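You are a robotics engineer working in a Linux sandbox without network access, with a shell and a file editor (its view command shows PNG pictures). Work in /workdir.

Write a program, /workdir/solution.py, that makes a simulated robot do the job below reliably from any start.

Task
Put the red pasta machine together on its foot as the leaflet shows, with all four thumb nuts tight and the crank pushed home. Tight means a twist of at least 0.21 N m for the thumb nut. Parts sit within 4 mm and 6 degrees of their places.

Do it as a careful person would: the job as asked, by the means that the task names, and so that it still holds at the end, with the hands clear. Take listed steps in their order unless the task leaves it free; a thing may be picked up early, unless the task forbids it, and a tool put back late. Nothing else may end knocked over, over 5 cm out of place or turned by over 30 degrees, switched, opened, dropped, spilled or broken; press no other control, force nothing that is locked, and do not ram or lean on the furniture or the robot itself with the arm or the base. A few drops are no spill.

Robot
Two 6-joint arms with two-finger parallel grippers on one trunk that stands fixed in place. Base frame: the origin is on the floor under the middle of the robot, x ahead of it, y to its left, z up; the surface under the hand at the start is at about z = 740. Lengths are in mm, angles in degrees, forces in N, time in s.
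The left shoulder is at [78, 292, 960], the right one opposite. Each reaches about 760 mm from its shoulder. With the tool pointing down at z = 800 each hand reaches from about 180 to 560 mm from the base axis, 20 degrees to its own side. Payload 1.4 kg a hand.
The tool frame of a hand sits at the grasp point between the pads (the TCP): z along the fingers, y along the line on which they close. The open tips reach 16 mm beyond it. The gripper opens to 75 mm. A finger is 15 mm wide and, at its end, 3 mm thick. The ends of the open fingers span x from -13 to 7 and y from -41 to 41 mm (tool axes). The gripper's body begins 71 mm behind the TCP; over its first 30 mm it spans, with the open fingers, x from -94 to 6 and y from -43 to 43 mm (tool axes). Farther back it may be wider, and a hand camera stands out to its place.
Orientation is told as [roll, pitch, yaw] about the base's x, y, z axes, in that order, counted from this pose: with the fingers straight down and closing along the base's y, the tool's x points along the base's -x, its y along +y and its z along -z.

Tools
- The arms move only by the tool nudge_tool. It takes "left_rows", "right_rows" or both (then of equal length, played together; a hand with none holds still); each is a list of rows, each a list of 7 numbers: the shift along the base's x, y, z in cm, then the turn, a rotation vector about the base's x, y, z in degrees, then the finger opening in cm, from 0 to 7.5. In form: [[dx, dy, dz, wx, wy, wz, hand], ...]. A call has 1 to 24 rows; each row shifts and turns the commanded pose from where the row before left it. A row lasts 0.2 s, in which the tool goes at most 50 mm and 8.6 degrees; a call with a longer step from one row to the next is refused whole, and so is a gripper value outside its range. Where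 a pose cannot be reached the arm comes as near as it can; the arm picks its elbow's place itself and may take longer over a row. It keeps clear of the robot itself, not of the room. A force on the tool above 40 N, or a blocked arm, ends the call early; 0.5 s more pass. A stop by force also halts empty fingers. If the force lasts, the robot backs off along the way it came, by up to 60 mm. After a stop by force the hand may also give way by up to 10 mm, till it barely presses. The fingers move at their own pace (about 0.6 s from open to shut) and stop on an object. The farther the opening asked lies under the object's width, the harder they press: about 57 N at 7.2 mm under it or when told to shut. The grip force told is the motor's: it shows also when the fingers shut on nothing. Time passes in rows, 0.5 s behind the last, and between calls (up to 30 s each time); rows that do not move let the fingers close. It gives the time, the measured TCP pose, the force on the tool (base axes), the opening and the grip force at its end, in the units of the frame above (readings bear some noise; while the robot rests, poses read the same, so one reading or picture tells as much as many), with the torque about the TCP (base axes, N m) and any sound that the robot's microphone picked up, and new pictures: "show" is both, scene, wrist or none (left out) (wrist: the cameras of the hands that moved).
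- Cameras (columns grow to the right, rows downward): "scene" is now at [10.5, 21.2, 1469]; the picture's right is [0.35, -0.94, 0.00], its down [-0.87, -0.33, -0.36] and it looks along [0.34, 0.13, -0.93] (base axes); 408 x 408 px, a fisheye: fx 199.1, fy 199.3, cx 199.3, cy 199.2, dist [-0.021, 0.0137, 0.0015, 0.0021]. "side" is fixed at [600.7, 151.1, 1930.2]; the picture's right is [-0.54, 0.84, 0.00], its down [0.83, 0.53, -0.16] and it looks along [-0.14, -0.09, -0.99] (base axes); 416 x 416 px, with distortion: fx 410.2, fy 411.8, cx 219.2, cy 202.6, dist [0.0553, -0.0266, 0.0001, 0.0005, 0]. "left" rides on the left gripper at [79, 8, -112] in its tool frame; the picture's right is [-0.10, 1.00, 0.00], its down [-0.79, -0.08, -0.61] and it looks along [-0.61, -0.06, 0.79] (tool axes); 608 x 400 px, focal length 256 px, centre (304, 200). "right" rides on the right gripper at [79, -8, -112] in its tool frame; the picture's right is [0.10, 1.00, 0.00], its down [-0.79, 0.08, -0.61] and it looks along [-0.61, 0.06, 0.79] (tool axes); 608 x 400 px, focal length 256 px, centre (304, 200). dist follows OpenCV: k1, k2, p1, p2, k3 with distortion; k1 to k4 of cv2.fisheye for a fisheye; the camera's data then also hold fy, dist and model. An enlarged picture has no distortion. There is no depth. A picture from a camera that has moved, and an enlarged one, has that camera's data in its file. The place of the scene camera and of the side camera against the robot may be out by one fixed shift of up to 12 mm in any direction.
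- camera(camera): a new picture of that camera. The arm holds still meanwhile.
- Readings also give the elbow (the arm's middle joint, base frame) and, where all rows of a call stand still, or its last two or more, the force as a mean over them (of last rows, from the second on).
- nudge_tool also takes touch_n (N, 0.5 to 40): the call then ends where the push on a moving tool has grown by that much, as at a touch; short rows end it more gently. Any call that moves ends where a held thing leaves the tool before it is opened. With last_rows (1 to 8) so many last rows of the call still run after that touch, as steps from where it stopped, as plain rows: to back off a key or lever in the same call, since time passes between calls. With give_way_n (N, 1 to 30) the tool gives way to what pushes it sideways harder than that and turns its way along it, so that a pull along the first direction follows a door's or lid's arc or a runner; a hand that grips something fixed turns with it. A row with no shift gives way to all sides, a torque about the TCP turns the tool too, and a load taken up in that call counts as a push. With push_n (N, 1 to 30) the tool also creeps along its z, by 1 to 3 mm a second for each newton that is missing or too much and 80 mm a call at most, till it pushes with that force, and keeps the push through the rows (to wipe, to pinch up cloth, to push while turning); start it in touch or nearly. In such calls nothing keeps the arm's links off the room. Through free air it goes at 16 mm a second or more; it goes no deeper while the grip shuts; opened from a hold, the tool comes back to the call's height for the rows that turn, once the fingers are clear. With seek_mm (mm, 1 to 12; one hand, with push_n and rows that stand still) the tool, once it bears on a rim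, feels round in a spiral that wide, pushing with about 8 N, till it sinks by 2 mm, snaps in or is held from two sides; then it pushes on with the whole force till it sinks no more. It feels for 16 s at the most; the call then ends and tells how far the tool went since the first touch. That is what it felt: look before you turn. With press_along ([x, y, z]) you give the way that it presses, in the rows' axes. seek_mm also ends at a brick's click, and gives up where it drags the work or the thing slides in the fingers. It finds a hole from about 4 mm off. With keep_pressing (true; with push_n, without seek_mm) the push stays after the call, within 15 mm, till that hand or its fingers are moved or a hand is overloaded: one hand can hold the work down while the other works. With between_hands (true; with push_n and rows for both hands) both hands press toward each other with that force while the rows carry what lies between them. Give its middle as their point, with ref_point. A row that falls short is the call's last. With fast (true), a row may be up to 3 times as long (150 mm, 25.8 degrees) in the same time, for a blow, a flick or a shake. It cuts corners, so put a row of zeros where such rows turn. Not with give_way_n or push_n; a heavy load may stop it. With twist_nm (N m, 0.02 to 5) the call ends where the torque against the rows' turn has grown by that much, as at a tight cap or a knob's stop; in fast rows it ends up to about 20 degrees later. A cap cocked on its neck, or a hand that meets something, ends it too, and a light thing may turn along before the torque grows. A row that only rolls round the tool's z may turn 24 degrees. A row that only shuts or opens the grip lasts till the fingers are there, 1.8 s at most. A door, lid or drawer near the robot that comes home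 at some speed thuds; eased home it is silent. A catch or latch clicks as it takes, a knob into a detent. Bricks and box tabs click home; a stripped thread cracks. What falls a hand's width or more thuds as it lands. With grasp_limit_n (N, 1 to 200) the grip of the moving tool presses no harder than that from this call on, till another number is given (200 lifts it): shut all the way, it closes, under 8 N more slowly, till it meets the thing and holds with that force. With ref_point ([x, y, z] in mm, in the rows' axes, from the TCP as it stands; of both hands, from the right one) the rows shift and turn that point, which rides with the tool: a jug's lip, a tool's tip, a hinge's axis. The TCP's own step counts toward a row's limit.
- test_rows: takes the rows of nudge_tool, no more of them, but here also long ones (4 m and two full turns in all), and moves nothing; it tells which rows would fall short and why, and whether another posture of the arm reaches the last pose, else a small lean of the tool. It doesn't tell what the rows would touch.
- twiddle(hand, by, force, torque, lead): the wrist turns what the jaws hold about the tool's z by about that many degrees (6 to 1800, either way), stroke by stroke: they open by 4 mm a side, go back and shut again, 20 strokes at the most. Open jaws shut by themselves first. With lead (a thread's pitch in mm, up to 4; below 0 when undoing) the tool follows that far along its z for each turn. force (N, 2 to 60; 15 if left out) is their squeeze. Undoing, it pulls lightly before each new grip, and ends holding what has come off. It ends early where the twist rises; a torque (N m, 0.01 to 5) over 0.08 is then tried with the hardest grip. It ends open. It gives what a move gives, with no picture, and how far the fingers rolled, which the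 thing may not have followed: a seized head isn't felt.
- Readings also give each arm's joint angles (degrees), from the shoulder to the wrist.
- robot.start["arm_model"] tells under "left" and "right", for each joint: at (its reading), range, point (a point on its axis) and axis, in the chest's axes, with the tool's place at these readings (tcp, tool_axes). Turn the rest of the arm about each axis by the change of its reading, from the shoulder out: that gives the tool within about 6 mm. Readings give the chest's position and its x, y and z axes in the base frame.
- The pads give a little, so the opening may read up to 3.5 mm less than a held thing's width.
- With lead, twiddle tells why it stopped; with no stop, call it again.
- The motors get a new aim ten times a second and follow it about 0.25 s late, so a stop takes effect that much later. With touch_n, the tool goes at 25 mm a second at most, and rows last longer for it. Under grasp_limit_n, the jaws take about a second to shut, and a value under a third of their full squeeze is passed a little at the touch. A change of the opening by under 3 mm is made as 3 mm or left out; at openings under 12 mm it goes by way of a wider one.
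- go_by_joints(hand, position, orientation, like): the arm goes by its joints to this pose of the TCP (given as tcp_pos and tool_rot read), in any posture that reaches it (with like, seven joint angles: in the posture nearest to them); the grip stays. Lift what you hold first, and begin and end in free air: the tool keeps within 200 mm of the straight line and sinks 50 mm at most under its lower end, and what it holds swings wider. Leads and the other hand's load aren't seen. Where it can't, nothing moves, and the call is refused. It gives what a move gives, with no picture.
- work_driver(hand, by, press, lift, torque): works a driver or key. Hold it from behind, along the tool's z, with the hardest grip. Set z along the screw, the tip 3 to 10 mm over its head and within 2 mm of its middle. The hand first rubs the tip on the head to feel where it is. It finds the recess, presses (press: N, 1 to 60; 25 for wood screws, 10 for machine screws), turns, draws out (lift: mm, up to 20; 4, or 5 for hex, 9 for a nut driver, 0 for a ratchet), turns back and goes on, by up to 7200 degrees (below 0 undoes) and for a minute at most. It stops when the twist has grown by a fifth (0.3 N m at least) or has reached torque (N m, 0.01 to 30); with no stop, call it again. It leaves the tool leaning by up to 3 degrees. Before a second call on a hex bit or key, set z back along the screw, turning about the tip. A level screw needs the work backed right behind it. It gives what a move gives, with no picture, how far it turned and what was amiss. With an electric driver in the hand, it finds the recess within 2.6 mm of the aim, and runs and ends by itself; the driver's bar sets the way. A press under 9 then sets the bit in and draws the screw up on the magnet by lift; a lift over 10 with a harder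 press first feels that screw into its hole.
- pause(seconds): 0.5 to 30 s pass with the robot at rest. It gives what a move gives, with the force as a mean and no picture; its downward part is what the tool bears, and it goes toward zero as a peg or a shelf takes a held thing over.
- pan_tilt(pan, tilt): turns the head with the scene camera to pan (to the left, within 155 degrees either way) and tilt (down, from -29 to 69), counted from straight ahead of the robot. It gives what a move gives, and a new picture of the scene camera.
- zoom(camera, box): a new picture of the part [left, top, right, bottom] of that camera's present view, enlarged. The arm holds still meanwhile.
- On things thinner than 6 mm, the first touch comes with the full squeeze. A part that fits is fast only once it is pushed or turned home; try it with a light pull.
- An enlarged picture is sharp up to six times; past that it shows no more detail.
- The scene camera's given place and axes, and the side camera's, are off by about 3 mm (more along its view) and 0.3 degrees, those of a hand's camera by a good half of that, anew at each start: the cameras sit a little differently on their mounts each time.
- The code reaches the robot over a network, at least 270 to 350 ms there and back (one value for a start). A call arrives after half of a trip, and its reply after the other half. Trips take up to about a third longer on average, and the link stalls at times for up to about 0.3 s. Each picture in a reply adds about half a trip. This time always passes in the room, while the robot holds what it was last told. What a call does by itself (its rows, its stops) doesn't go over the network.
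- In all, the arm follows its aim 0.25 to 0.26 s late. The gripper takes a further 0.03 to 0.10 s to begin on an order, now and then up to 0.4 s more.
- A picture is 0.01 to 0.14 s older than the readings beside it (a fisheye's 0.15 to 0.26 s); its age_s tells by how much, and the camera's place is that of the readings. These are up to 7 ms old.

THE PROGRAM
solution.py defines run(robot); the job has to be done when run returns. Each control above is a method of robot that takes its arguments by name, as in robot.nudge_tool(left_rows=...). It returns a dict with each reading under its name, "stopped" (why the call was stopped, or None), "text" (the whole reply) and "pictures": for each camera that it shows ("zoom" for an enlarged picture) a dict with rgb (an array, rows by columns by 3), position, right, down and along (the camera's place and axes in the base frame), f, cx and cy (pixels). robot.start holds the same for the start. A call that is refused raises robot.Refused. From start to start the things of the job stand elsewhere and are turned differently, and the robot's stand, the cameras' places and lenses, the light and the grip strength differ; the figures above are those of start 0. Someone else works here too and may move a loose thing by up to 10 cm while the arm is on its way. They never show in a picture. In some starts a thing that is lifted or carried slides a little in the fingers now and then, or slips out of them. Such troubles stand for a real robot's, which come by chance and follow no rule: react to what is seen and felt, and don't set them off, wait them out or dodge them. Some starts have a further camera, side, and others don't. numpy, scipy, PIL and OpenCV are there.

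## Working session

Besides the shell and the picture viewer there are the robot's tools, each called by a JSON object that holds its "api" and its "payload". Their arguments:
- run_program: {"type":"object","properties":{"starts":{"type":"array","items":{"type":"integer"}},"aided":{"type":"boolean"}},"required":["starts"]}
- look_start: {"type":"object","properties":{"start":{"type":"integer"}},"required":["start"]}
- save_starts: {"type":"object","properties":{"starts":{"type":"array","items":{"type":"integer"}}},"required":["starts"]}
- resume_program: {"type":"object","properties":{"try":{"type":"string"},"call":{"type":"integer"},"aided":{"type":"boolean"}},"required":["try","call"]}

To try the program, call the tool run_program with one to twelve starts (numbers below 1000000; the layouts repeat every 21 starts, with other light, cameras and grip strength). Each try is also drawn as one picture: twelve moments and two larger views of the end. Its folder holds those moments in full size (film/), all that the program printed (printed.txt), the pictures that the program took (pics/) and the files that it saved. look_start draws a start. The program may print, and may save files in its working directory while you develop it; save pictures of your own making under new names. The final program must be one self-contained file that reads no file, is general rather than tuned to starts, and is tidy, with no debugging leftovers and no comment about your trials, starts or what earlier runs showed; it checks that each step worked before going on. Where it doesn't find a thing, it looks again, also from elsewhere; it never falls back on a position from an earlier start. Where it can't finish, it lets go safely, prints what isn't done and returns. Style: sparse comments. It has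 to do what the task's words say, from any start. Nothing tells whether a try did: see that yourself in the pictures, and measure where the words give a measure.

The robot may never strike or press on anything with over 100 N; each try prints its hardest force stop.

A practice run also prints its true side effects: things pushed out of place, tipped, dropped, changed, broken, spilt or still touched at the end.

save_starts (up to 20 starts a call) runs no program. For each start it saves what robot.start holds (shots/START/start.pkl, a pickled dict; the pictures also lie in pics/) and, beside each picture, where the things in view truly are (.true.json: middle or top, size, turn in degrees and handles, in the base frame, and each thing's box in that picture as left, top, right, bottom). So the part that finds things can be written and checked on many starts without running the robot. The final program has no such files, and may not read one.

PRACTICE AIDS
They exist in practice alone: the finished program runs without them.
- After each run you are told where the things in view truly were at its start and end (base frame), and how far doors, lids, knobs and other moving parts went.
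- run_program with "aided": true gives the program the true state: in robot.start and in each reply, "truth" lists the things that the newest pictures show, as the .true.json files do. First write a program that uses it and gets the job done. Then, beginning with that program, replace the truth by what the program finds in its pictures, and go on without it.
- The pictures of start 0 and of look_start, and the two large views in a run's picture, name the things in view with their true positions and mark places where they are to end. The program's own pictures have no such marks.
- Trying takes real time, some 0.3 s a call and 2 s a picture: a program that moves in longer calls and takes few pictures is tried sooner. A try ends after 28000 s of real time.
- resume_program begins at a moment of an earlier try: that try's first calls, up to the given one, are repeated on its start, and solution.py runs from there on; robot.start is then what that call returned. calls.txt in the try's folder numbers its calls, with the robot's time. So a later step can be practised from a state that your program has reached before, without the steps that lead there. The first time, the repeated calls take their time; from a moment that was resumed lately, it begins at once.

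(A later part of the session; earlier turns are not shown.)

View /workdir/v/a.png

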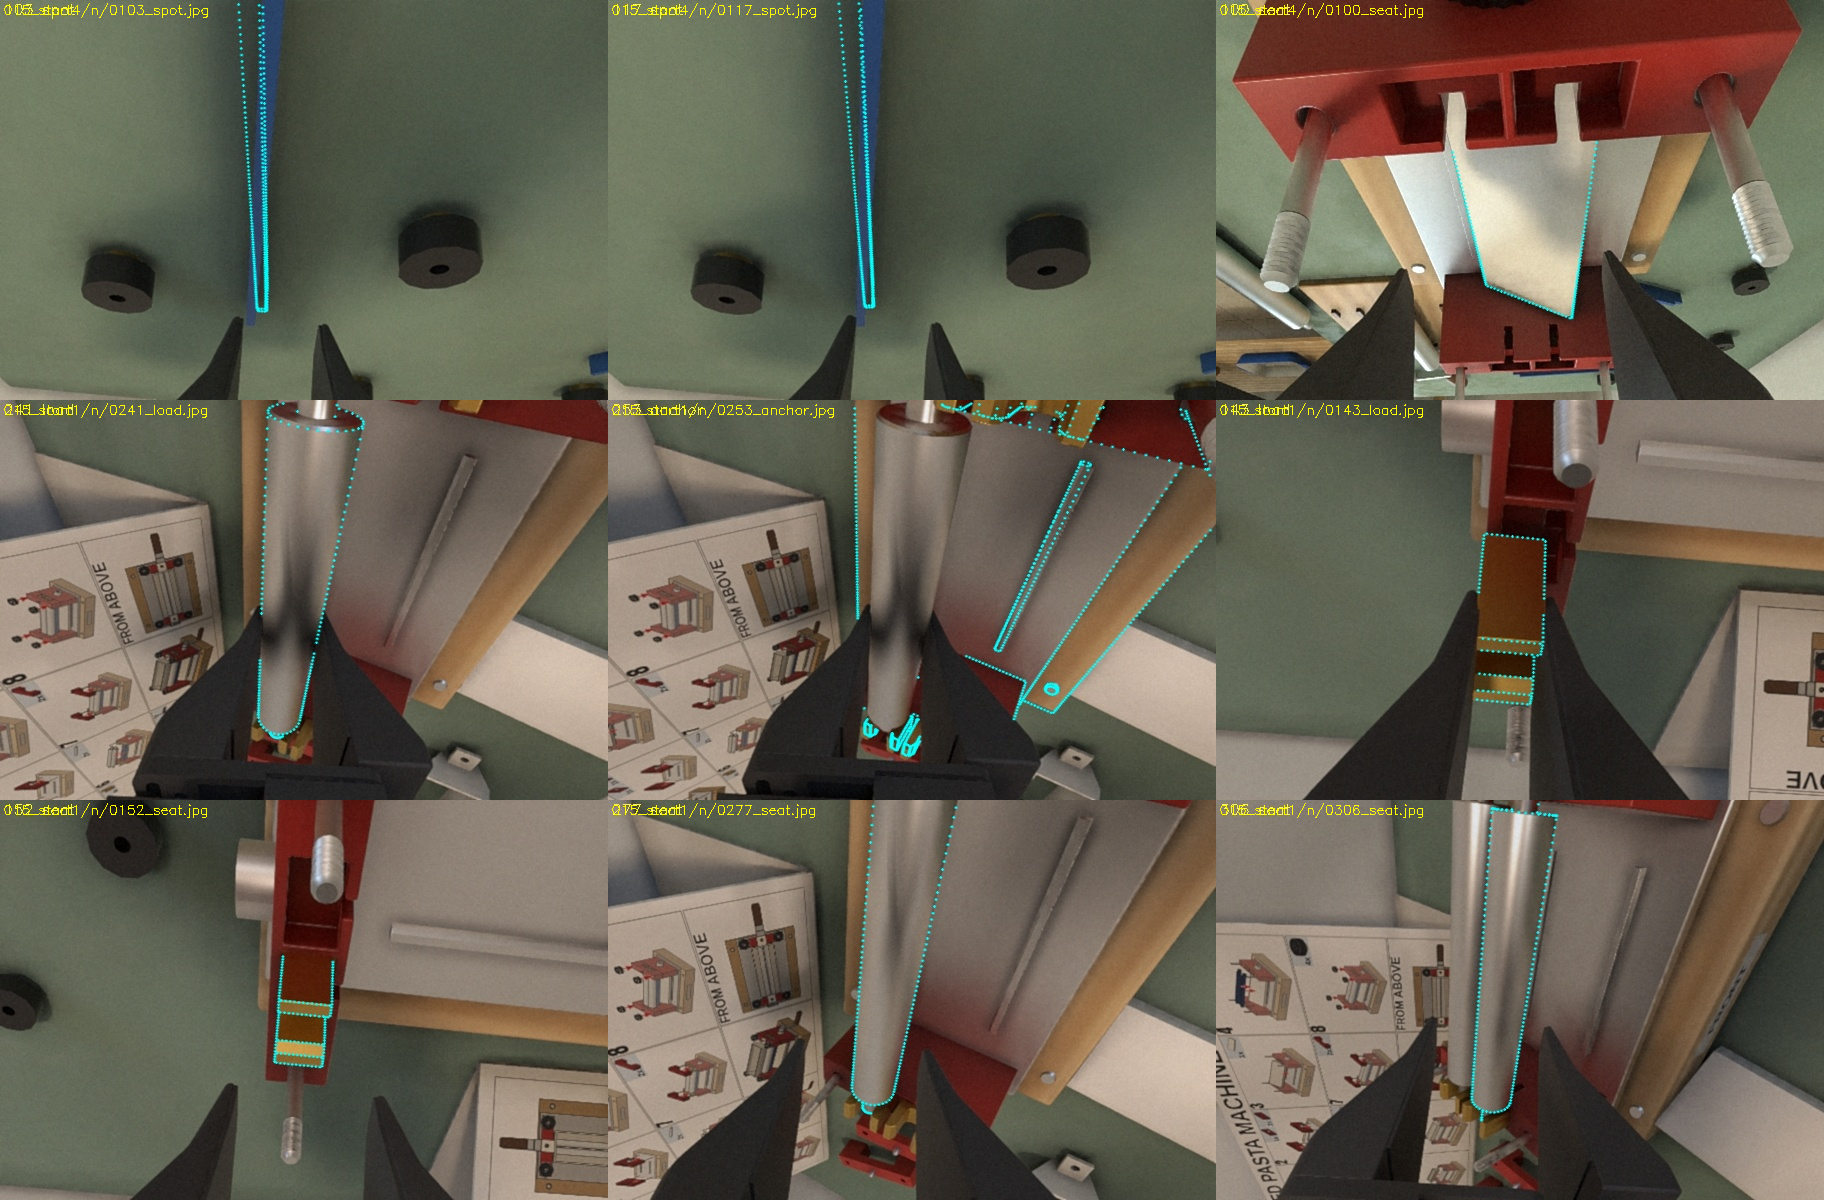

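```bash
cd /workdir && wc -l src/*.py x1.py dev.py
```

```text
   100 src/a_math.py
    92 src/b_shapes.py
   116 src/c_parts.py
   308 src/d_arm.py
   206 src/e_view.py
   241 src/f_bench.py
   383 src/g_plan.py
   164 src/h_eyes.py
   249 src/i_hands.py
    84 src/j_job.py
   103 x1.py
    87 dev.py
  2133 total
```

```bash
cd /workdir && cat src/a_math.py src/b_shapes.py src/c_parts.py
```

```text
"""Puts the red pasta machine together as the leaflet shows (mm, degrees, N)."""
import itertools

import cv2
import numpy as np
from scipy.sparse.csgraph import dijkstra
from scipy.spatial import ConvexHull
from scipy.spatial.transform import Rotation

cv2.setNumThreads(1)
norm = np.linalg.norm
EYE = np.eye(3)
UP = np.array([0.0, 0.0, 1.0])
TABLE_Z = 740.0


# ---------------------------------------------------------------- poses

def rot(vector):
    return cv2.Rodrigues(np.radians(np.asarray(vector, float)))[0]


def rotvec(matrix):
    return np.degrees(Rotation.from_matrix(matrix[:3, :3]).as_rotvec())


def rx(a):
    return rot((a, 0, 0))


def ry(a):
    return rot((0, a, 0))


def rz(a):
    return rot((0, 0, a))


def pose(turn=EYE, place=(0, 0, 0)):
    m = np.eye(4)
    m[:3, :3], m[:3, 3] = turn, place
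    return m


def inv(m):
    return pose(m[:3, :3].T, -m[:3, :3].T @ m[:3, 3])


def apply(m, points):
    return np.asarray(points, float) @ m[:3, :3].T + m[:3, 3]


def shifted(m, by):
    return pose(m[:3, :3], m[:3, 3] + by)


def nudged(m, twist, about=None):
    """m shifted by twist[:3] and turned by twist[3:] about a point (its own origin if none is given)."""
    about = m[:3, 3] if about is None else about
    turn = rot(twist[3:])
    return pose(turn @ m[:3, :3], about + turn @ (m[:3, 3] - about) + twist[:3])


def offset(a, b):
    """The twist that takes pose b to pose a."""
    return np.r_[a[:3, 3] - b[:3, 3], rotvec(a[:3, :3] @ b[:3, :3].T)]


def twist_at(motion, point):
    return np.r_[apply(motion, point) - point, rotvec(motion)]


def skew(v):
    return np.array([[0, -v[2], v[1]], [v[2], 0, -v[0]], [-v[1], v[0], 0]])


def lever(arm):
    """Maps a twist about a point to the same motion told at the end of arm."""
    m = np.eye(6)
    m[:3, 3:] = -np.radians(skew(arm))
    return m


def spread(turn, *sigmas):
    """Covariance of a twist from sigmas along the columns of turn."""
    m = np.kron(np.eye(2), turn[:3, :3])
    return m @ np.diag(np.square(sigmas)) @ m.T


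def unit(v):
    return v / (norm(v, axis=-1, keepdims=True) + 1e-12)


def yaw_of(m):
    return np.degrees(np.arctan2(m[1, 0] - m[0, 1], m[0, 0] + m[1, 1]))


def angle(a, b):
    return np.degrees(np.arccos(np.clip(np.dot(unit(a), unit(b)), -1, 1)))


# ---------------------------------------------------------------- shapes

GREEN, RED, BRASS, BLUE, BLACK, WOOD, PALE, ANY = range(8)


class Piece:
    """A convex solid of one material."""

    def __init__(self, points, material):
        hull = ConvexHull(np.asarray(points, float))
        _, first, face = np.unique(hull.equations.round(4) + 0.0, axis=0, return_index=True, return_inverse=True)
        self.normals, self.levels = hull.equations[first, :3], -hull.equations[first, 3]
        self.corners, self.material = hull.points[hull.vertices], material
        self.low, self.high = self.corners.min(0), self.corners.max(0)
        self.edges = [(*hull.points[np.delete(hull.simplices[i], k)], self.normals[face[i]], self.normals[face[j]])
                      for i, near in enumerate(hull.neighbors) for k, j in enumerate(near)
                      if i < j and face[i] != face[j]]

    def distance(self, points):
        outside = norm(np.maximum(self.low - points, points - self.high).clip(0), axis=-1)
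        return np.maximum((points @ self.normals.T - self.levels).max(-1), np.where(outside > 0, outside, -np.inf))


def box(x, y, z, material):
    return Piece(list(itertools.product(x, y, z)), material)


def prism(outline, span, axis, material):
    return Piece([np.insert(np.array(p, float), axis, s) for p in outline for s in span], material)


def ring(centre, radius, axis, sides=20):
    a = (np.arange(sides) + 0.5) * 2 * np.pi / sides
    return np.insert(radius * np.c_[np.cos(a), np.sin(a)], axis, 0, 1) + centre


def lathe(centre, profile, axis, material, sides=20):
    return Piece(np.vstack([ring(centre + EYE[axis] * at, r, axis, sides) for at, r in profile]), material)


def loop(points, normal, closed=True):
    """A line drawn on a face: the rim of a hole, a pocket or a slot."""
    points = np.asarray(points, float)
    ends = zip(points, np.roll(points, -1, 0)) if closed else zip(points, points[1:])
    return [(a, b, np.array(normal, float), np.array(normal, float)) for a, b in ends]


class Shape:
    """Convex pieces with points sampled along their outer edges."""

    def __init__(self, pieces, lines=(), step=2.5):
        self.pieces = pieces
        corners = np.vstack([p.corners for p in pieces])
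        self.low, self.high = corners.min(0), corners.max(0)
        self.middle, self.radius = (self.low + self.high) / 2, norm(self.high - self.low) / 2
        self.corners, self.materials = corners, np.unique([p.material for p in pieces])
        rows = []
        for drawn, edges in [(0, p.edges) for p in pieces] + [(1, lines)]:
            for a, b, n1, n2 in edges:
                n = int(np.ceil(norm(b - a) / step))
                rows += [np.r_[a + (b - a) * (i + 0.5) / n, unit(b - a), n1, n2, drawn, norm(b - a) / n]
                         for i in range(n)]
        rows = np.array(rows)
        at, tangent, n1, drawn = rows[:, :3], rows[:, 3:6], rows[:, 6:9], rows[:, 12] > 0
        around = np.radians(np.arange(16) * 22.5 + 11.25)[:, None, None]
        probes = at + 0.15 * (n1 * np.cos(around) + np.cross(tangent, n1) * np.sin(around))
        filled = (self.distance(probes) < 0).sum(0)
        self.crease = drawn | (filled > 8) | (np.sum(n1 * rows[:, 9:12], 1) < 0.85)
        keep = drawn | (filled < 15) & ((filled != 8) | ~self.crease)
        rows, self.crease = rows[keep], self.crease[keep]
        self.at, self.tangent, self.n1, self.n2 = (rows[:, i:i + 3] for i in (0, 3, 6, 9))
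        self.length = rows[:, 13]

    def distance(self, points):
        return np.min([p.distance(points) for p in self.pieces], 0)

    def cast(self, origin, rays):
        """How far each ray runs till it meets the shape, and the material there."""
        depth, material = np.full(len(rays), np.inf), np.full(len(rays), ANY)
        rays = np.where(np.abs(rays) < 1e-9, 1e-9, rays)
        for p in self.pieces:
            a, b = (p.low - origin) / rays, (p.high - origin) / rays
            near = np.flatnonzero(np.minimum(a, b).max(1).clip(0) <= np.maximum(a, b).min(1))
            if len(near):
                slope = rays[near] @ p.normals.T
                t = (p.levels - p.normals @ origin) / np.where(np.abs(slope) < 1e-12, 1e-12, slope)
                enter, leave = np.where(slope < 0, t, 0).max(1), np.where(slope >= 0, t, np.inf).min(1)
                hit = (enter < leave) & (enter < depth[near])
                depth[near[hit]], material[near[hit]] = enter[hit], p.material
        return depth, material



# ---------------------------------------------------------------- the machine

STUD_X, STUD_Y, STUD_TOP = 43.0, 87.0, 105.0
FRAME_TOP, YOKE_TOP, ROLLER_X, FOOT_HEIGHT = 62.0, 94.0, 13.5, 48.0
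BOTH = (-1, 1)


def foot_shape():
    pieces = [box((-60, 60), (-102, 102), (-8, 0), PALE), box((-85, 85), (-105, 105), (-FOOT_HEIGHT, -8), WOOD)]
    for a in BOTH:
        pieces.append(box((a * 27, a * 30.7), (-55.4, 55.4), (0, 4), PALE))
        for b in BOTH:
            stud = [(0, 2.85), (STUD_TOP - 1.2, 2.85), (STUD_TOP, 1.7)]
            pieces += [lathe((a * STUD_X, b * STUD_Y, 0), stud, 2, PALE),
                       lathe((a * 73.3, b * 80, 0), [(-8, 3.9), (-5.4, 3.9)], 2, PALE)]
    return Shape(pieces)


def frame_shape(boss_radius, boss_material):
    lines = loop(ring((0, 23, 30), 5.4, 1), (0, 1, 0)) if boss_material == PALE else []
    for s in BOTH:
        a, b, c, d = s * 1.4, s * 25.6, s * 10.75, s * 16.25
        rim = [(c, -11), (c, -7.6), (a, -7.6), (a, 7.6), (b, 7.6), (b, -7.6), (d, -7.6), (d, -11)]
        lines += loop([(*p, FRAME_TOP) for p in rim], UP, False) + loop(ring((s * STUD_X, 0, FRAME_TOP), 3.6, 2), UP)
        lines += loop([(c, -11, FRAME_TOP), (c, -11, 34), (d, -11, 34), (d, -11, FRAME_TOP)], (0, -1, 0), False)
    return Shape([box((-55, 55), (-11, 11), (0, FRAME_TOP), RED),
                  lathe((0, 0, 30), [(11, boss_radius), (23, boss_radius)], 1, boss_material)], lines)


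def yoke_shape():
    pieces = [box((-55, 55), (-11, 11), (21, 31.8), RED), lathe((0, 0, 0), [(31.8, 3), (38, 3), (41, 1.6)], 2, PALE)]
    pieces += [box((s * 26.7, s * 55), (-11, 11), (0, 21), RED) for s in BOTH]
    return Shape(pieces, [e for s in BOTH for e in loop(ring((s * STUD_X, 0, 31.8), 3.6, 2), UP)])


def bearing_shape():
    pieces = [box((-11.5, 11.5), (-7, 7), (0, 11.2), BRASS)]
    for s in BOTH:
        prong = [(5.55, 11.2), (11.5, 11.2), (11.5, 30), (7.55, 30), (5.55, 26.8)]
        for outline in (prong, [(5.55, 11.2), (5.55, 14.5), (2.2, 11.2)]):
            pieces.append(prism([(s * x, z) for x, z in outline], (-7, 7), 1, BRASS))
    return Shape(pieces, step=1.2)


def hopper_shape():
    pieces, lines = [], []
    for s in BOTH:
        pieces += [prism([(s * 15.9, 0), (s * 13.25, 0), (s * 25.65, 34.4), (s * 28.3, 34.4)], (-67.8, 67.8), 1, PALE),
                   prism([(15.9, 0), (-15.9, 0), (-28.3, 34.4), (28.3, 34.4)], (s * 67.8, s * 71), 1, PALE),
                   box((-9.9, 9.9), (s * 71, s * 96.8), (0, 3.6), PALE)]
        lines += loop(ring((0, s * STUD_Y, 3.6), 3.85, 2), UP)
    return Shape(pieces, lines)


def crank_shape():
    return Shape([lathe((0, 0, 0), [(0, 4), (20.4, 4), (21.4, 3)], 1, PALE),
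                  lathe((0, 0, 0), [(-14, 9), (-13, 10), (-1, 10), (0, 9)], 1, PALE),
                  box((-5.6, 5.6), (-9.9, -5.2), (-63, -8), PALE),
                  lathe((0, 0, -58.4), [(-9.9, 6.6), (-12.9, 9.6), (-59.6, 9.6), (-64.6, 5.6)], 1, WOOD)], step=1.5)


def rack_shape():
    cleats = [box((x + a * gap, x + a * (gap + 4)), (b * 44, b * 56), (8, 12.5), WOOD)
              for x, gap in ((71.3, 2.6), (34, 2.6), (-13.6, 12), (-66.4, 12)) for a in BOTH for b in BOTH]
    return Shape([box((-90, 90), (-100, 100), (0, 8), WOOD)] + cleats, step=4)


SHAPES = {
    'leaflet': Shape([prism([(0, 0), (152, 264), (156, 264), (156, 0)], (-211.5, 211.5), 1, PALE)], step=6),
    'rack': rack_shape(),
    'foot': foot_shape(),
    'dial frame': frame_shape(16, BLACK),
    'crank frame': frame_shape(11, PALE),
    'chute': Shape([prism([(-26, 0), (26, 0), (26, 35.5), (-26, 10)], (-74.5, 74.5), 1, PALE)]),
    'scraper': Shape([box((-2, 2), (-83, 83), (0, 11.2), BLUE), box((-2, 2), (-73, 73), (11.2, 15), BLUE)], step=1.5),
    'bearing': bearing_shape(),
    'roller': Shape([lathe((0, 0, 0), [(-h, r), (h, r)], 1, PALE, 32) for h, r in ((74, 12.5), (93, 4.9))]),
    'yoke': yoke_shape(),
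    'nut': Shape([lathe((0, 0, 0), [(4.7, 14), (17, 14)], 2, BLACK, 12), lathe((0, 0, 0), [(0, 8), (4.7, 8)], 2, BLACK)],
                 loop(ring((0, 0, 17), 3.3, 2), UP), step=1.2),
    'hopper': hopper_shape(),
    'crank': crank_shape(),
}


# ---------------------------------------------------------------- the gripper

# Along a finger: z, the x of its sloping edge, and how far its inner and outer face lie from the pad's plane.
FINGER = np.array([(16, -6, 0, 2.8), (-5, -25, 0.7, 7.3), (-38, -65, 1.9, 18.5), (-64, -94, 2.8, 28)])
FINGER_EDGE = 6.0
FINGERS = {s: Shape([Piece([(x, s * y, z) for z, far, *faces in pair for x in (FINGER_EDGE, far) for y in faces], BLACK)
                     for pair in zip(FINGER, FINGER[1:])], step=1.5) for s in BOTH}
TRUNK = Shape([box((-110, 112), (-460, 460), (820, 900), BLACK), box((-50, 50), (-50, 50), (900, 1550), BLACK)], step=200)
RAIL = Shape([box((-94, 7), (-46, 46), (-90, -62), BLACK)], step=20)


class Thing:
    def __init__(self, kind, place):
        self.become(kind, place)
        self.fitted, self.like_dial, self.moves, self.failures = False, 0.0, 0, []

    def become(self, kind, place):
        self.kind, self.place, self.shape = kind, place, SHAPES[kind]

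    def body(self):
        return self.shape, self.place

    def shunned(self, arm, grips):
        """An extra cost for grips like those that have failed."""
        return sum(4.0 * (hand is arm) * (norm(grips[:, :3, 3] - grip[:3, 3], axis=1) < 10)
                   * (grips[:, :3, 2] @ grip[:3, 2] > 0.96) for hand, grip in self.failures)

    def middle(self):
        return apply(self.place, self.shape.middle)
```

```bash
cd /workdir && cat src/d_arm.py
```

```text
# ---------------------------------------------------------------- kinematics

SIDES = {'left': 1, 'right': -1}
DOWN = np.diag([-1.0, 1.0, -1.0])
TOOL = pose(DOWN, (-44, 0, -166.3))
JOINT_LOW = np.array([-148.0, -88, 22, -87, 3, -118])
JOINT_HIGH = np.array([173.0, 118, 174, 87, 177, 118])
STIFFNESS = np.radians([80.0, 80, 80, 10, 10, 10])
LINK_WEIGHTS = [(1, (0, 0, 132), 13.7), (2, (122, 0, 55), 9.8), (3, (0, 0, -40), 4.4), (4, (0, 0, 0), 3.9),
                (6, (-30, 0, -110), 6.9)]


def hinge(axis, degrees, at):
    a = np.radians(degrees)
    i, j = (axis + 1) % 3, (axis + 2) % 3
    m = np.tile(pose(EYE, at), np.shape(a) + (1, 1))
    m[..., i, i] = m[..., j, j] = np.cos(a)
    m[..., j, i], m[..., i, j] = np.sin(a), -np.sin(a)
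    return m


def chain(side, q):
    """The frames of the six links and of the tool, for one posture or an array of them."""
    q = np.moveaxis(np.asarray(q, float), -1, 0)
    steps = [hinge(2, -side * q[0], (60, 300 * side, 960)), hinge(1, q[1], (20, 0, 0)), hinge(1, q[2] - 90, (0, 0, 264)),
             hinge(1, q[3] - 90, (245, 0, 60)), hinge(0, side * (q[4] - 90), (0, 0, -74)),
             hinge(2, side * q[5], (0, 0, 0)), TOOL]
    return list(itertools.accumulate(steps, np.matmul))


def solve(side, tool):
    """Joint angles for one tool pose or an array of them; nan out of reach."""
    flange = tool @ inv(TOOL)
    x, y, z = np.moveaxis(flange[..., :3, 3] - (60, 300 * side, 960), -1, 0)
    heading = np.degrees(np.arctan2(y, x))
    m = hinge(2, -heading, (0, 0, 0)) @ flange
    pitch = np.arctan2(m[..., 0, 2], m[..., 2, 2])
    roll, yaw = np.arcsin(np.clip(-m[..., 1, 2], -1, 1)), np.arctan2(m[..., 1, 0], m[..., 1, 1])
    out, up = np.hypot(x, y) - 20 + 74 * np.sin(pitch), z + 74 * np.cos(pitch)
    upper, fore = 264, np.hypot(245, 60)
    with np.errstate(invalid='ignore'):
        bend = np.arccos((out ** 2 + up ** 2 - upper ** 2 - fore ** 2) / (2 * upper * fore))
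    shoulder = np.arctan2(out, up) - np.arctan2(fore * np.sin(bend), upper + fore * np.cos(bend))
    elbow = bend + np.arctan2(60, 245)
    return np.stack([-side * heading, *np.degrees([shoulder, elbow, pitch + np.pi - shoulder - elbow]),
                     90 + side * np.degrees(roll), side * np.degrees(yaw)], -1)


def jacobian(side, q, point):
    """The twist of a point that rides with the tool, per degree of each joint."""
    links = chain(side, q)
    axes = np.array([m[:3, k] * s for m, k, s in zip(links, (2, 1, 1, 1, 0, 2), (-side, 1, 1, 1, side, side))])
    return np.c_[np.radians(np.cross(axes, point - np.array([m[:3, 3] for m in links[:6]]))), axes].T


def torques(side, q, point, wrench):
    return np.degrees(jacobian(side, q, point)[:3].T @ wrench[:3]) / 1000 + jacobian(side, q, point)[3:].T @ wrench[3:]


def slack(q):
    """How many degrees the nearest joint has left; negative out of reach."""
    return np.nan_to_num(np.minimum(q - JOINT_LOW, JOINT_HIGH - q).min(-1), nan=-99)


def picture_place(picture):
    u, _, v = np.linalg.svd(np.array([picture['right'], picture['down'], picture['along']], float).T)
    return pose(u @ v, picture['position'])


# ---------------------------------------------------------------- an arm

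class Trouble(Exception):
    """A step did not work out."""


class Slipped(Trouble):
    """A part has left the hand."""


class Arm:
    """Moves one arm against its friction and keeps track of how far its readings are from the truth."""

    # The error holds: joint offsets, shift of the base, twist of the camera, passing joint errors (play and flex).
    ERROR_SIGMAS = np.r_[1.5, 2.5, 2.5, 2.5, 1.5, 1.5, 8, 8, 5, 2, 2, 2, 0.25, 0.25, 0.25, [0.15] * 6]
    LEAST_STEP = np.array([0.06, 0.15, 0.35, 0.1, 0.06, 0.08])
    STEP_NOISE = np.array([0.08, 0.2, 0.45, 0.14, 0.08, 0.1])

    def __init__(self, robot, name):
        self.robot, self.name, self.side = robot, name, SIDES[name]
        self.error, self.error_cov = np.zeros(21), np.diag(self.ERROR_SIGMAS ** 2)
        self.command = self.read_tool(robot.start)
        self.lens = View(robot.start['pictures'][name], picture_place(robot.start['pictures'][name]))
        self.mount = inv(self.command) @ self.lens.place
        self.q = solve(self.side, self.command)
        self.width = self.opening = min(75.0, robot.start[name + '_gripper_width'])
        self.bias, self.extra_band = np.array([0, -0.2, -0.15, -0.1, 0, 0]), np.zeros(6)
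        self.pulse_leads = {way: np.zeros(6) for way in BOTH}
        self.held = self.in_hand = None
        self.weight, self.force, self.parked = 0.0, np.zeros(3), False

    def read_tool(self, reply):
        turn = Rotation.from_euler('xyz', reply[self.name + '_tool_rot'], degrees=True).as_matrix()
        return pose(turn @ DOWN, reply[self.name + '_tcp_pos'])

    def links(self, q=None, error=None):
        q, error = self.q if q is None else q, self.error if error is None else error
        shift = pose(EYE, error[6:9])
        return [shift @ m for m in chain(self.side, q + error[:6] + error[15:])]

    def tool(self, q=None):
        return self.links(q)[6]

    def camera(self, q=None, error=None):
        error = self.error if error is None else error
        return self.links(q, error)[6] @ nudged(self.mount, error[9:15])

    def joints(self, tool):
        return solve(self.side, pose(EYE, -self.error[6:9]) @ tool) - self.error[:6] - self.error[15:]

    def jacobian(self, point, q=None):
        q = self.q if q is None else q
        return jacobian(self.side, q + self.error[:6], point - self.error[6:9])

    def note_joints(self, q):
        moved = np.abs(q - self.q)
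        fade = np.r_[np.ones(15), np.exp(-moved.max() / 25) * np.ones(6)]
        noise = np.r_[np.zeros(15), 0.15 ** 2 * (1 - fade[15:] ** 2) + 0.1 ** 2 * np.minimum(moved / 0.5, 1) + 0.02 ** 2]
        self.error = self.error * fade
        self.error_cov = self.error_cov * np.outer(fade, fade) + np.diag(noise)
        self.q = q
        self.carry()

    def note_picture(self, picture):
        q = solve(self.side, picture_place(picture) @ inv(self.mount))
        if np.isfinite(q).all():
            self.note_joints(q)

    def carry(self):
        if self.held:
            self.held.place = self.tool() @ self.in_hand

    def sensitivity(self, place_of, point):
        """How each part of the error moves a point that rides with place_of(error)."""
        now = place_of(self.error)
        return lever(point - now[:3, 3]) @ np.array([offset(place_of(self.error + 0.01 * e), now) / 0.01 for e in np.eye(21)]).T

    def doubt(self, point):
        """The covariance of the camera's place, told at a point."""
        slope = self.sensitivity(lambda error: self.camera(error=error), point)
        return slope @ self.error_cov @ slope.T

    def learn(self, place_of, seen, point, information, floor=(0.3, 0.1)):
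        """Takes in that place_of(error) was measured as seen; information holds for a twist about point."""
        information = np.linalg.solve(np.eye(6) + information * np.repeat(floor, 3) ** 2, information)
        prior = self.error
        for _ in range(3):
            slope, motion = self.sensitivity(place_of, point), seen @ inv(place_of(self.error))
            gain = self.error_cov @ slope.T @ np.linalg.solve(information @ slope @ self.error_cov @ slope.T + np.eye(6), information)
            self.error = prior + gain @ (twist_at(motion, point) + slope @ (self.error - prior))
        self.error_cov = self.error_cov - gain @ slope @ self.error_cov
        self.error_cov = (self.error_cov + self.error_cov.T) / 2
        self.carry()

    def band(self, q):
        """How far a joint's aim has to lead before it moves."""
        links = chain(self.side, q)
        load = sum(w * norm((apply(links[k], at) - links[1][:3, 3])[:2]) for k, at, w in LINK_WEIGHTS) / 1000
        return np.array([0.45, 0.17 * (load + 0.3 * self.weight), 1.0, 1.3, 1.02, 0.97]) + self.extra_band

    def rest_aim(self, q, wrench=None, point=(0, 0, 0)):
        """The aim that holds the arm and its load at q, exerting a wrench (N, N m) at a point of the tool."""
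        tool = chain(self.side, q)[6]
        lead = 0 if wrench is None else torques(self.side, q, apply(tool, point), wrench)
        if self.held:
            middle = apply(tool @ self.in_hand, self.held.shape.middle)
            lead = lead + torques(self.side, q, middle, np.r_[self.weight * UP, 0, 0, 0])
        return q + self.bias + lead / STIFFNESS

    def send(self, aims, openings=None, **options):
        """Plays joint aims, one a row, cut into rows that the robot takes."""
        rows, ends, last, pace = [], [], self.command, 3 if options.get('fast') else 1
        for i, aim in enumerate(aims):
            self.opening = float(np.clip(self.opening if openings is None else openings[i], 0, 75))
            step = offset(chain(self.side, np.clip(aim, JOINT_LOW, JOINT_HIGH))[6], last)
            count = int(max(norm(step[:3]) / 49, norm(step[3:]) / 8.4) / pace) + 1
            for _ in range(count):
                last = nudged(last, step / count)
                rows.append([*map(float, step / count / (10, 10, 10, 1, 1, 1)), self.opening / 10])
                ends.append(last)
        self.parked = False
        for i in range(0, len(rows), 24):
            reply = self.robot.nudge_tool(**{self.name + '_rows': rows[i:i + 24]}, **options)
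            self.take(reply, ends[i:i + 24][-1])
            if reply['stopped']:
                raise (Slipped if 'left the tool' in reply['stopped'] else Trouble)(reply['stopped'])
            if 'out of reach' in reply['text']:
                self.reset_command()
                raise Trouble('out of reach')

    def take(self, reply, command):
        tool = self.read_tool(reply)
        self.command = tool if reply['stopped'] else command
        self.width, self.force = reply[self.name + '_gripper_width'], np.array(reply[self.name + '_contact_force'])
        self.torque = np.array(reply[self.name + '_wrist_torque'])  # DEBUG
        q = solve(self.side, tool)
        self.note_joints(q if np.isfinite(q).all() else np.delete(reply[self.name + '_joint angles'], 2))

    def reset_command(self):
        """Rows are relative, so after one has fallen short the command is set anew by an absolute move."""
        q = np.clip(self.q, JOINT_LOW + 1, JOINT_HIGH - 1)
        self.command = chain(self.side, q)[6]
        angles = Rotation.from_matrix(self.command[:3, :3] @ DOWN).as_euler('xyz', degrees=True)
        try:
            self.take(self.robot.go_by_joints(hand=self.name, position=self.command[:3, 3].tolist(), orientation=angles.tolist(),
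                                              like=np.insert(q, 2, 0).tolist()), self.command)
        except self.robot.Refused:
            pass

    def leads(self, path, least):
        """For each waypoint, the way that each joint is being driven: -1, 0 or 1."""
        reached, way, ways = self.q.copy(), np.zeros(6), []
        for i, q in enumerate(path):
            ahead = path[min(i + 2, len(path) - 1)] - reached
            turning = (np.abs(ahead) > least) & (np.sign(ahead) == np.sign(q - reached))
            way = np.where(turning, np.sign(ahead), way)
            reached = np.where((q - reached) * way > 0, q, reached)
            ways.append(way)
        return np.array(ways)

    def follow(self, path, opening=None, free=True):
        """Runs through joint waypoints, one a row. In free air it learns from where the joints come to rest."""
        start, ways = self.q, self.leads(path, self.LEAST_STEP)
        aims = [self.rest_aim(q) + way * self.band(q) for q, way in zip(path, ways)]
        aims += aims[-1:] * 2 + [self.rest_aim(path[-1])]
        self.send(aims, None if opening is None else [opening] * len(aims))
        if free:
            short = np.clip(path[-1] - self.q, -1.2, 1.2)
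            driven = (ways[-1] != 0) & ((np.abs(self.q - start) > 0.25) | (short * ways[-1] > 0.3))
            self.bias = np.clip(self.bias + 0.25 * short * driven, -1.2, 1.2)
            self.extra_band = np.clip(self.extra_band + 0.1 * short * ways[-1] * driven, -0.5, 1.2)

    def pressing(self, path, wrenches, point):
        """The aims for joint waypoints in contact. Small moves are left to the shoulder and to the wrenches."""
        shoulder = np.arange(6) == 1
        ways = self.leads(path, np.where(shoulder, 0.15, 0.8))
        ways *= shoulder | (np.abs(np.diff([self.q, *path], axis=0)) > 0.03)
        return [self.rest_aim(q, w, point) + way * self.band(q) for q, w, way in zip(path, wrenches, ways)]

    def press(self, path, wrenches, point):
        aims = self.pressing(path, wrenches, point)
        self.send(aims + aims[-1:] + [self.rest_aim(path[-1])])

    def pulse(self, step, free=True):
        """Steps some joints a little, while their friction holds the others."""
        start, way = self.q, np.sign(step)
        rest = self.rest_aim(start + step)
        self.send([rest + way * self.band(start) + sum((way == w) * self.pulse_leads[w] for w in BOTH)] * 3 + [rest])
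        short = np.clip(start + step - self.q, -1, 1) + 0.15 * way * (np.abs(self.q - start) < 0.05)
        log('     pulse', step, 'got', self.q - start)  # DEBUG
        for w in BOTH if free else ():
            self.pulse_leads[w] = np.clip(self.pulse_leads[w] + 0.75 * short * (way == w), -1.5, 1.5)

    def correction(self, goal, point, weights, later=()):
        """The joint steps that best take the tool to a goal at a point, and the weighted miss without them.

        The joints named in later make their step afterwards, till the tool is there."""
        miss, slope = weights @ twist_at(goal @ inv(self.tool()), point), weights @ self.jacobian(point)
        noise, options = norm(slope, axis=0) * self.STEP_NOISE, []
        noise[list(later)] = 0
        for used in itertools.product(*[(True,) if j in later else (False, True) for j in range(6)]):
            used = np.array(used)
            part = slope * used
            step = np.linalg.solve(part.T @ part + np.diag(0.05 * noise ** 2 + 1e-6), part.T @ miss)
            options.append((np.hypot(norm(miss - part @ step), norm(noise[used] * np.hypot(1, step[used] / 2))), step * used))
        return min(options, key=lambda o: o[0])[1], options[0][0]

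    def trim(self, goal, point, weights, pulses=3):
        for _ in range(pulses):
            step, miss = self.correction(goal, point, weights)
            if miss < 1 or not step.any():
                break
            self.pulse(step)

    def sweep(self, a, b, stride=40.0):
        """Joint waypoints from a to b, at most a stride apart at the tool."""
        tools = chain(self.side, np.linspace(a, b, 9))[6]
        steps = np.array([offset(m, n) for m, n in zip(tools[1:], tools)])
        count = int(8 * max(norm(steps[:, :3], axis=1).max(), 5.5 * norm(steps[:, 3:], axis=1).max()) / stride) + 1
        return list(np.linspace(a, b, count + 1)[1:])

    def line(self, goal, stride=15.0, start=None):
        """Joint waypoints along the straight line to a tool pose."""
        start = self.tool() if start is None else start
        step = offset(goal, start)
        count = int(max(norm(step[:3]), 4 * norm(step[3:])) / stride) + 1
        path = self.joints(np.array([nudged(start, step * (i + 1) / count) for i in range(count)]))
        if slack(path).min() < -1:
            raise Trouble('out of reach')
        return list(path)

    def grip(self, opening, force=None):
        self.send([self.rest_aim(self.q)] * 2, [opening] * 2, **({} if force is None else {'grasp_limit_n': force}))

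    def gripper(self, tool=None, width=None):
        tool, width = self.tool() if tool is None else tool, self.width if width is None else width
        return [(FINGERS[s], tool @ pose(EYE, (0, s * width / 2, 0))) for s in BOTH] + [(RAIL, tool)]
```

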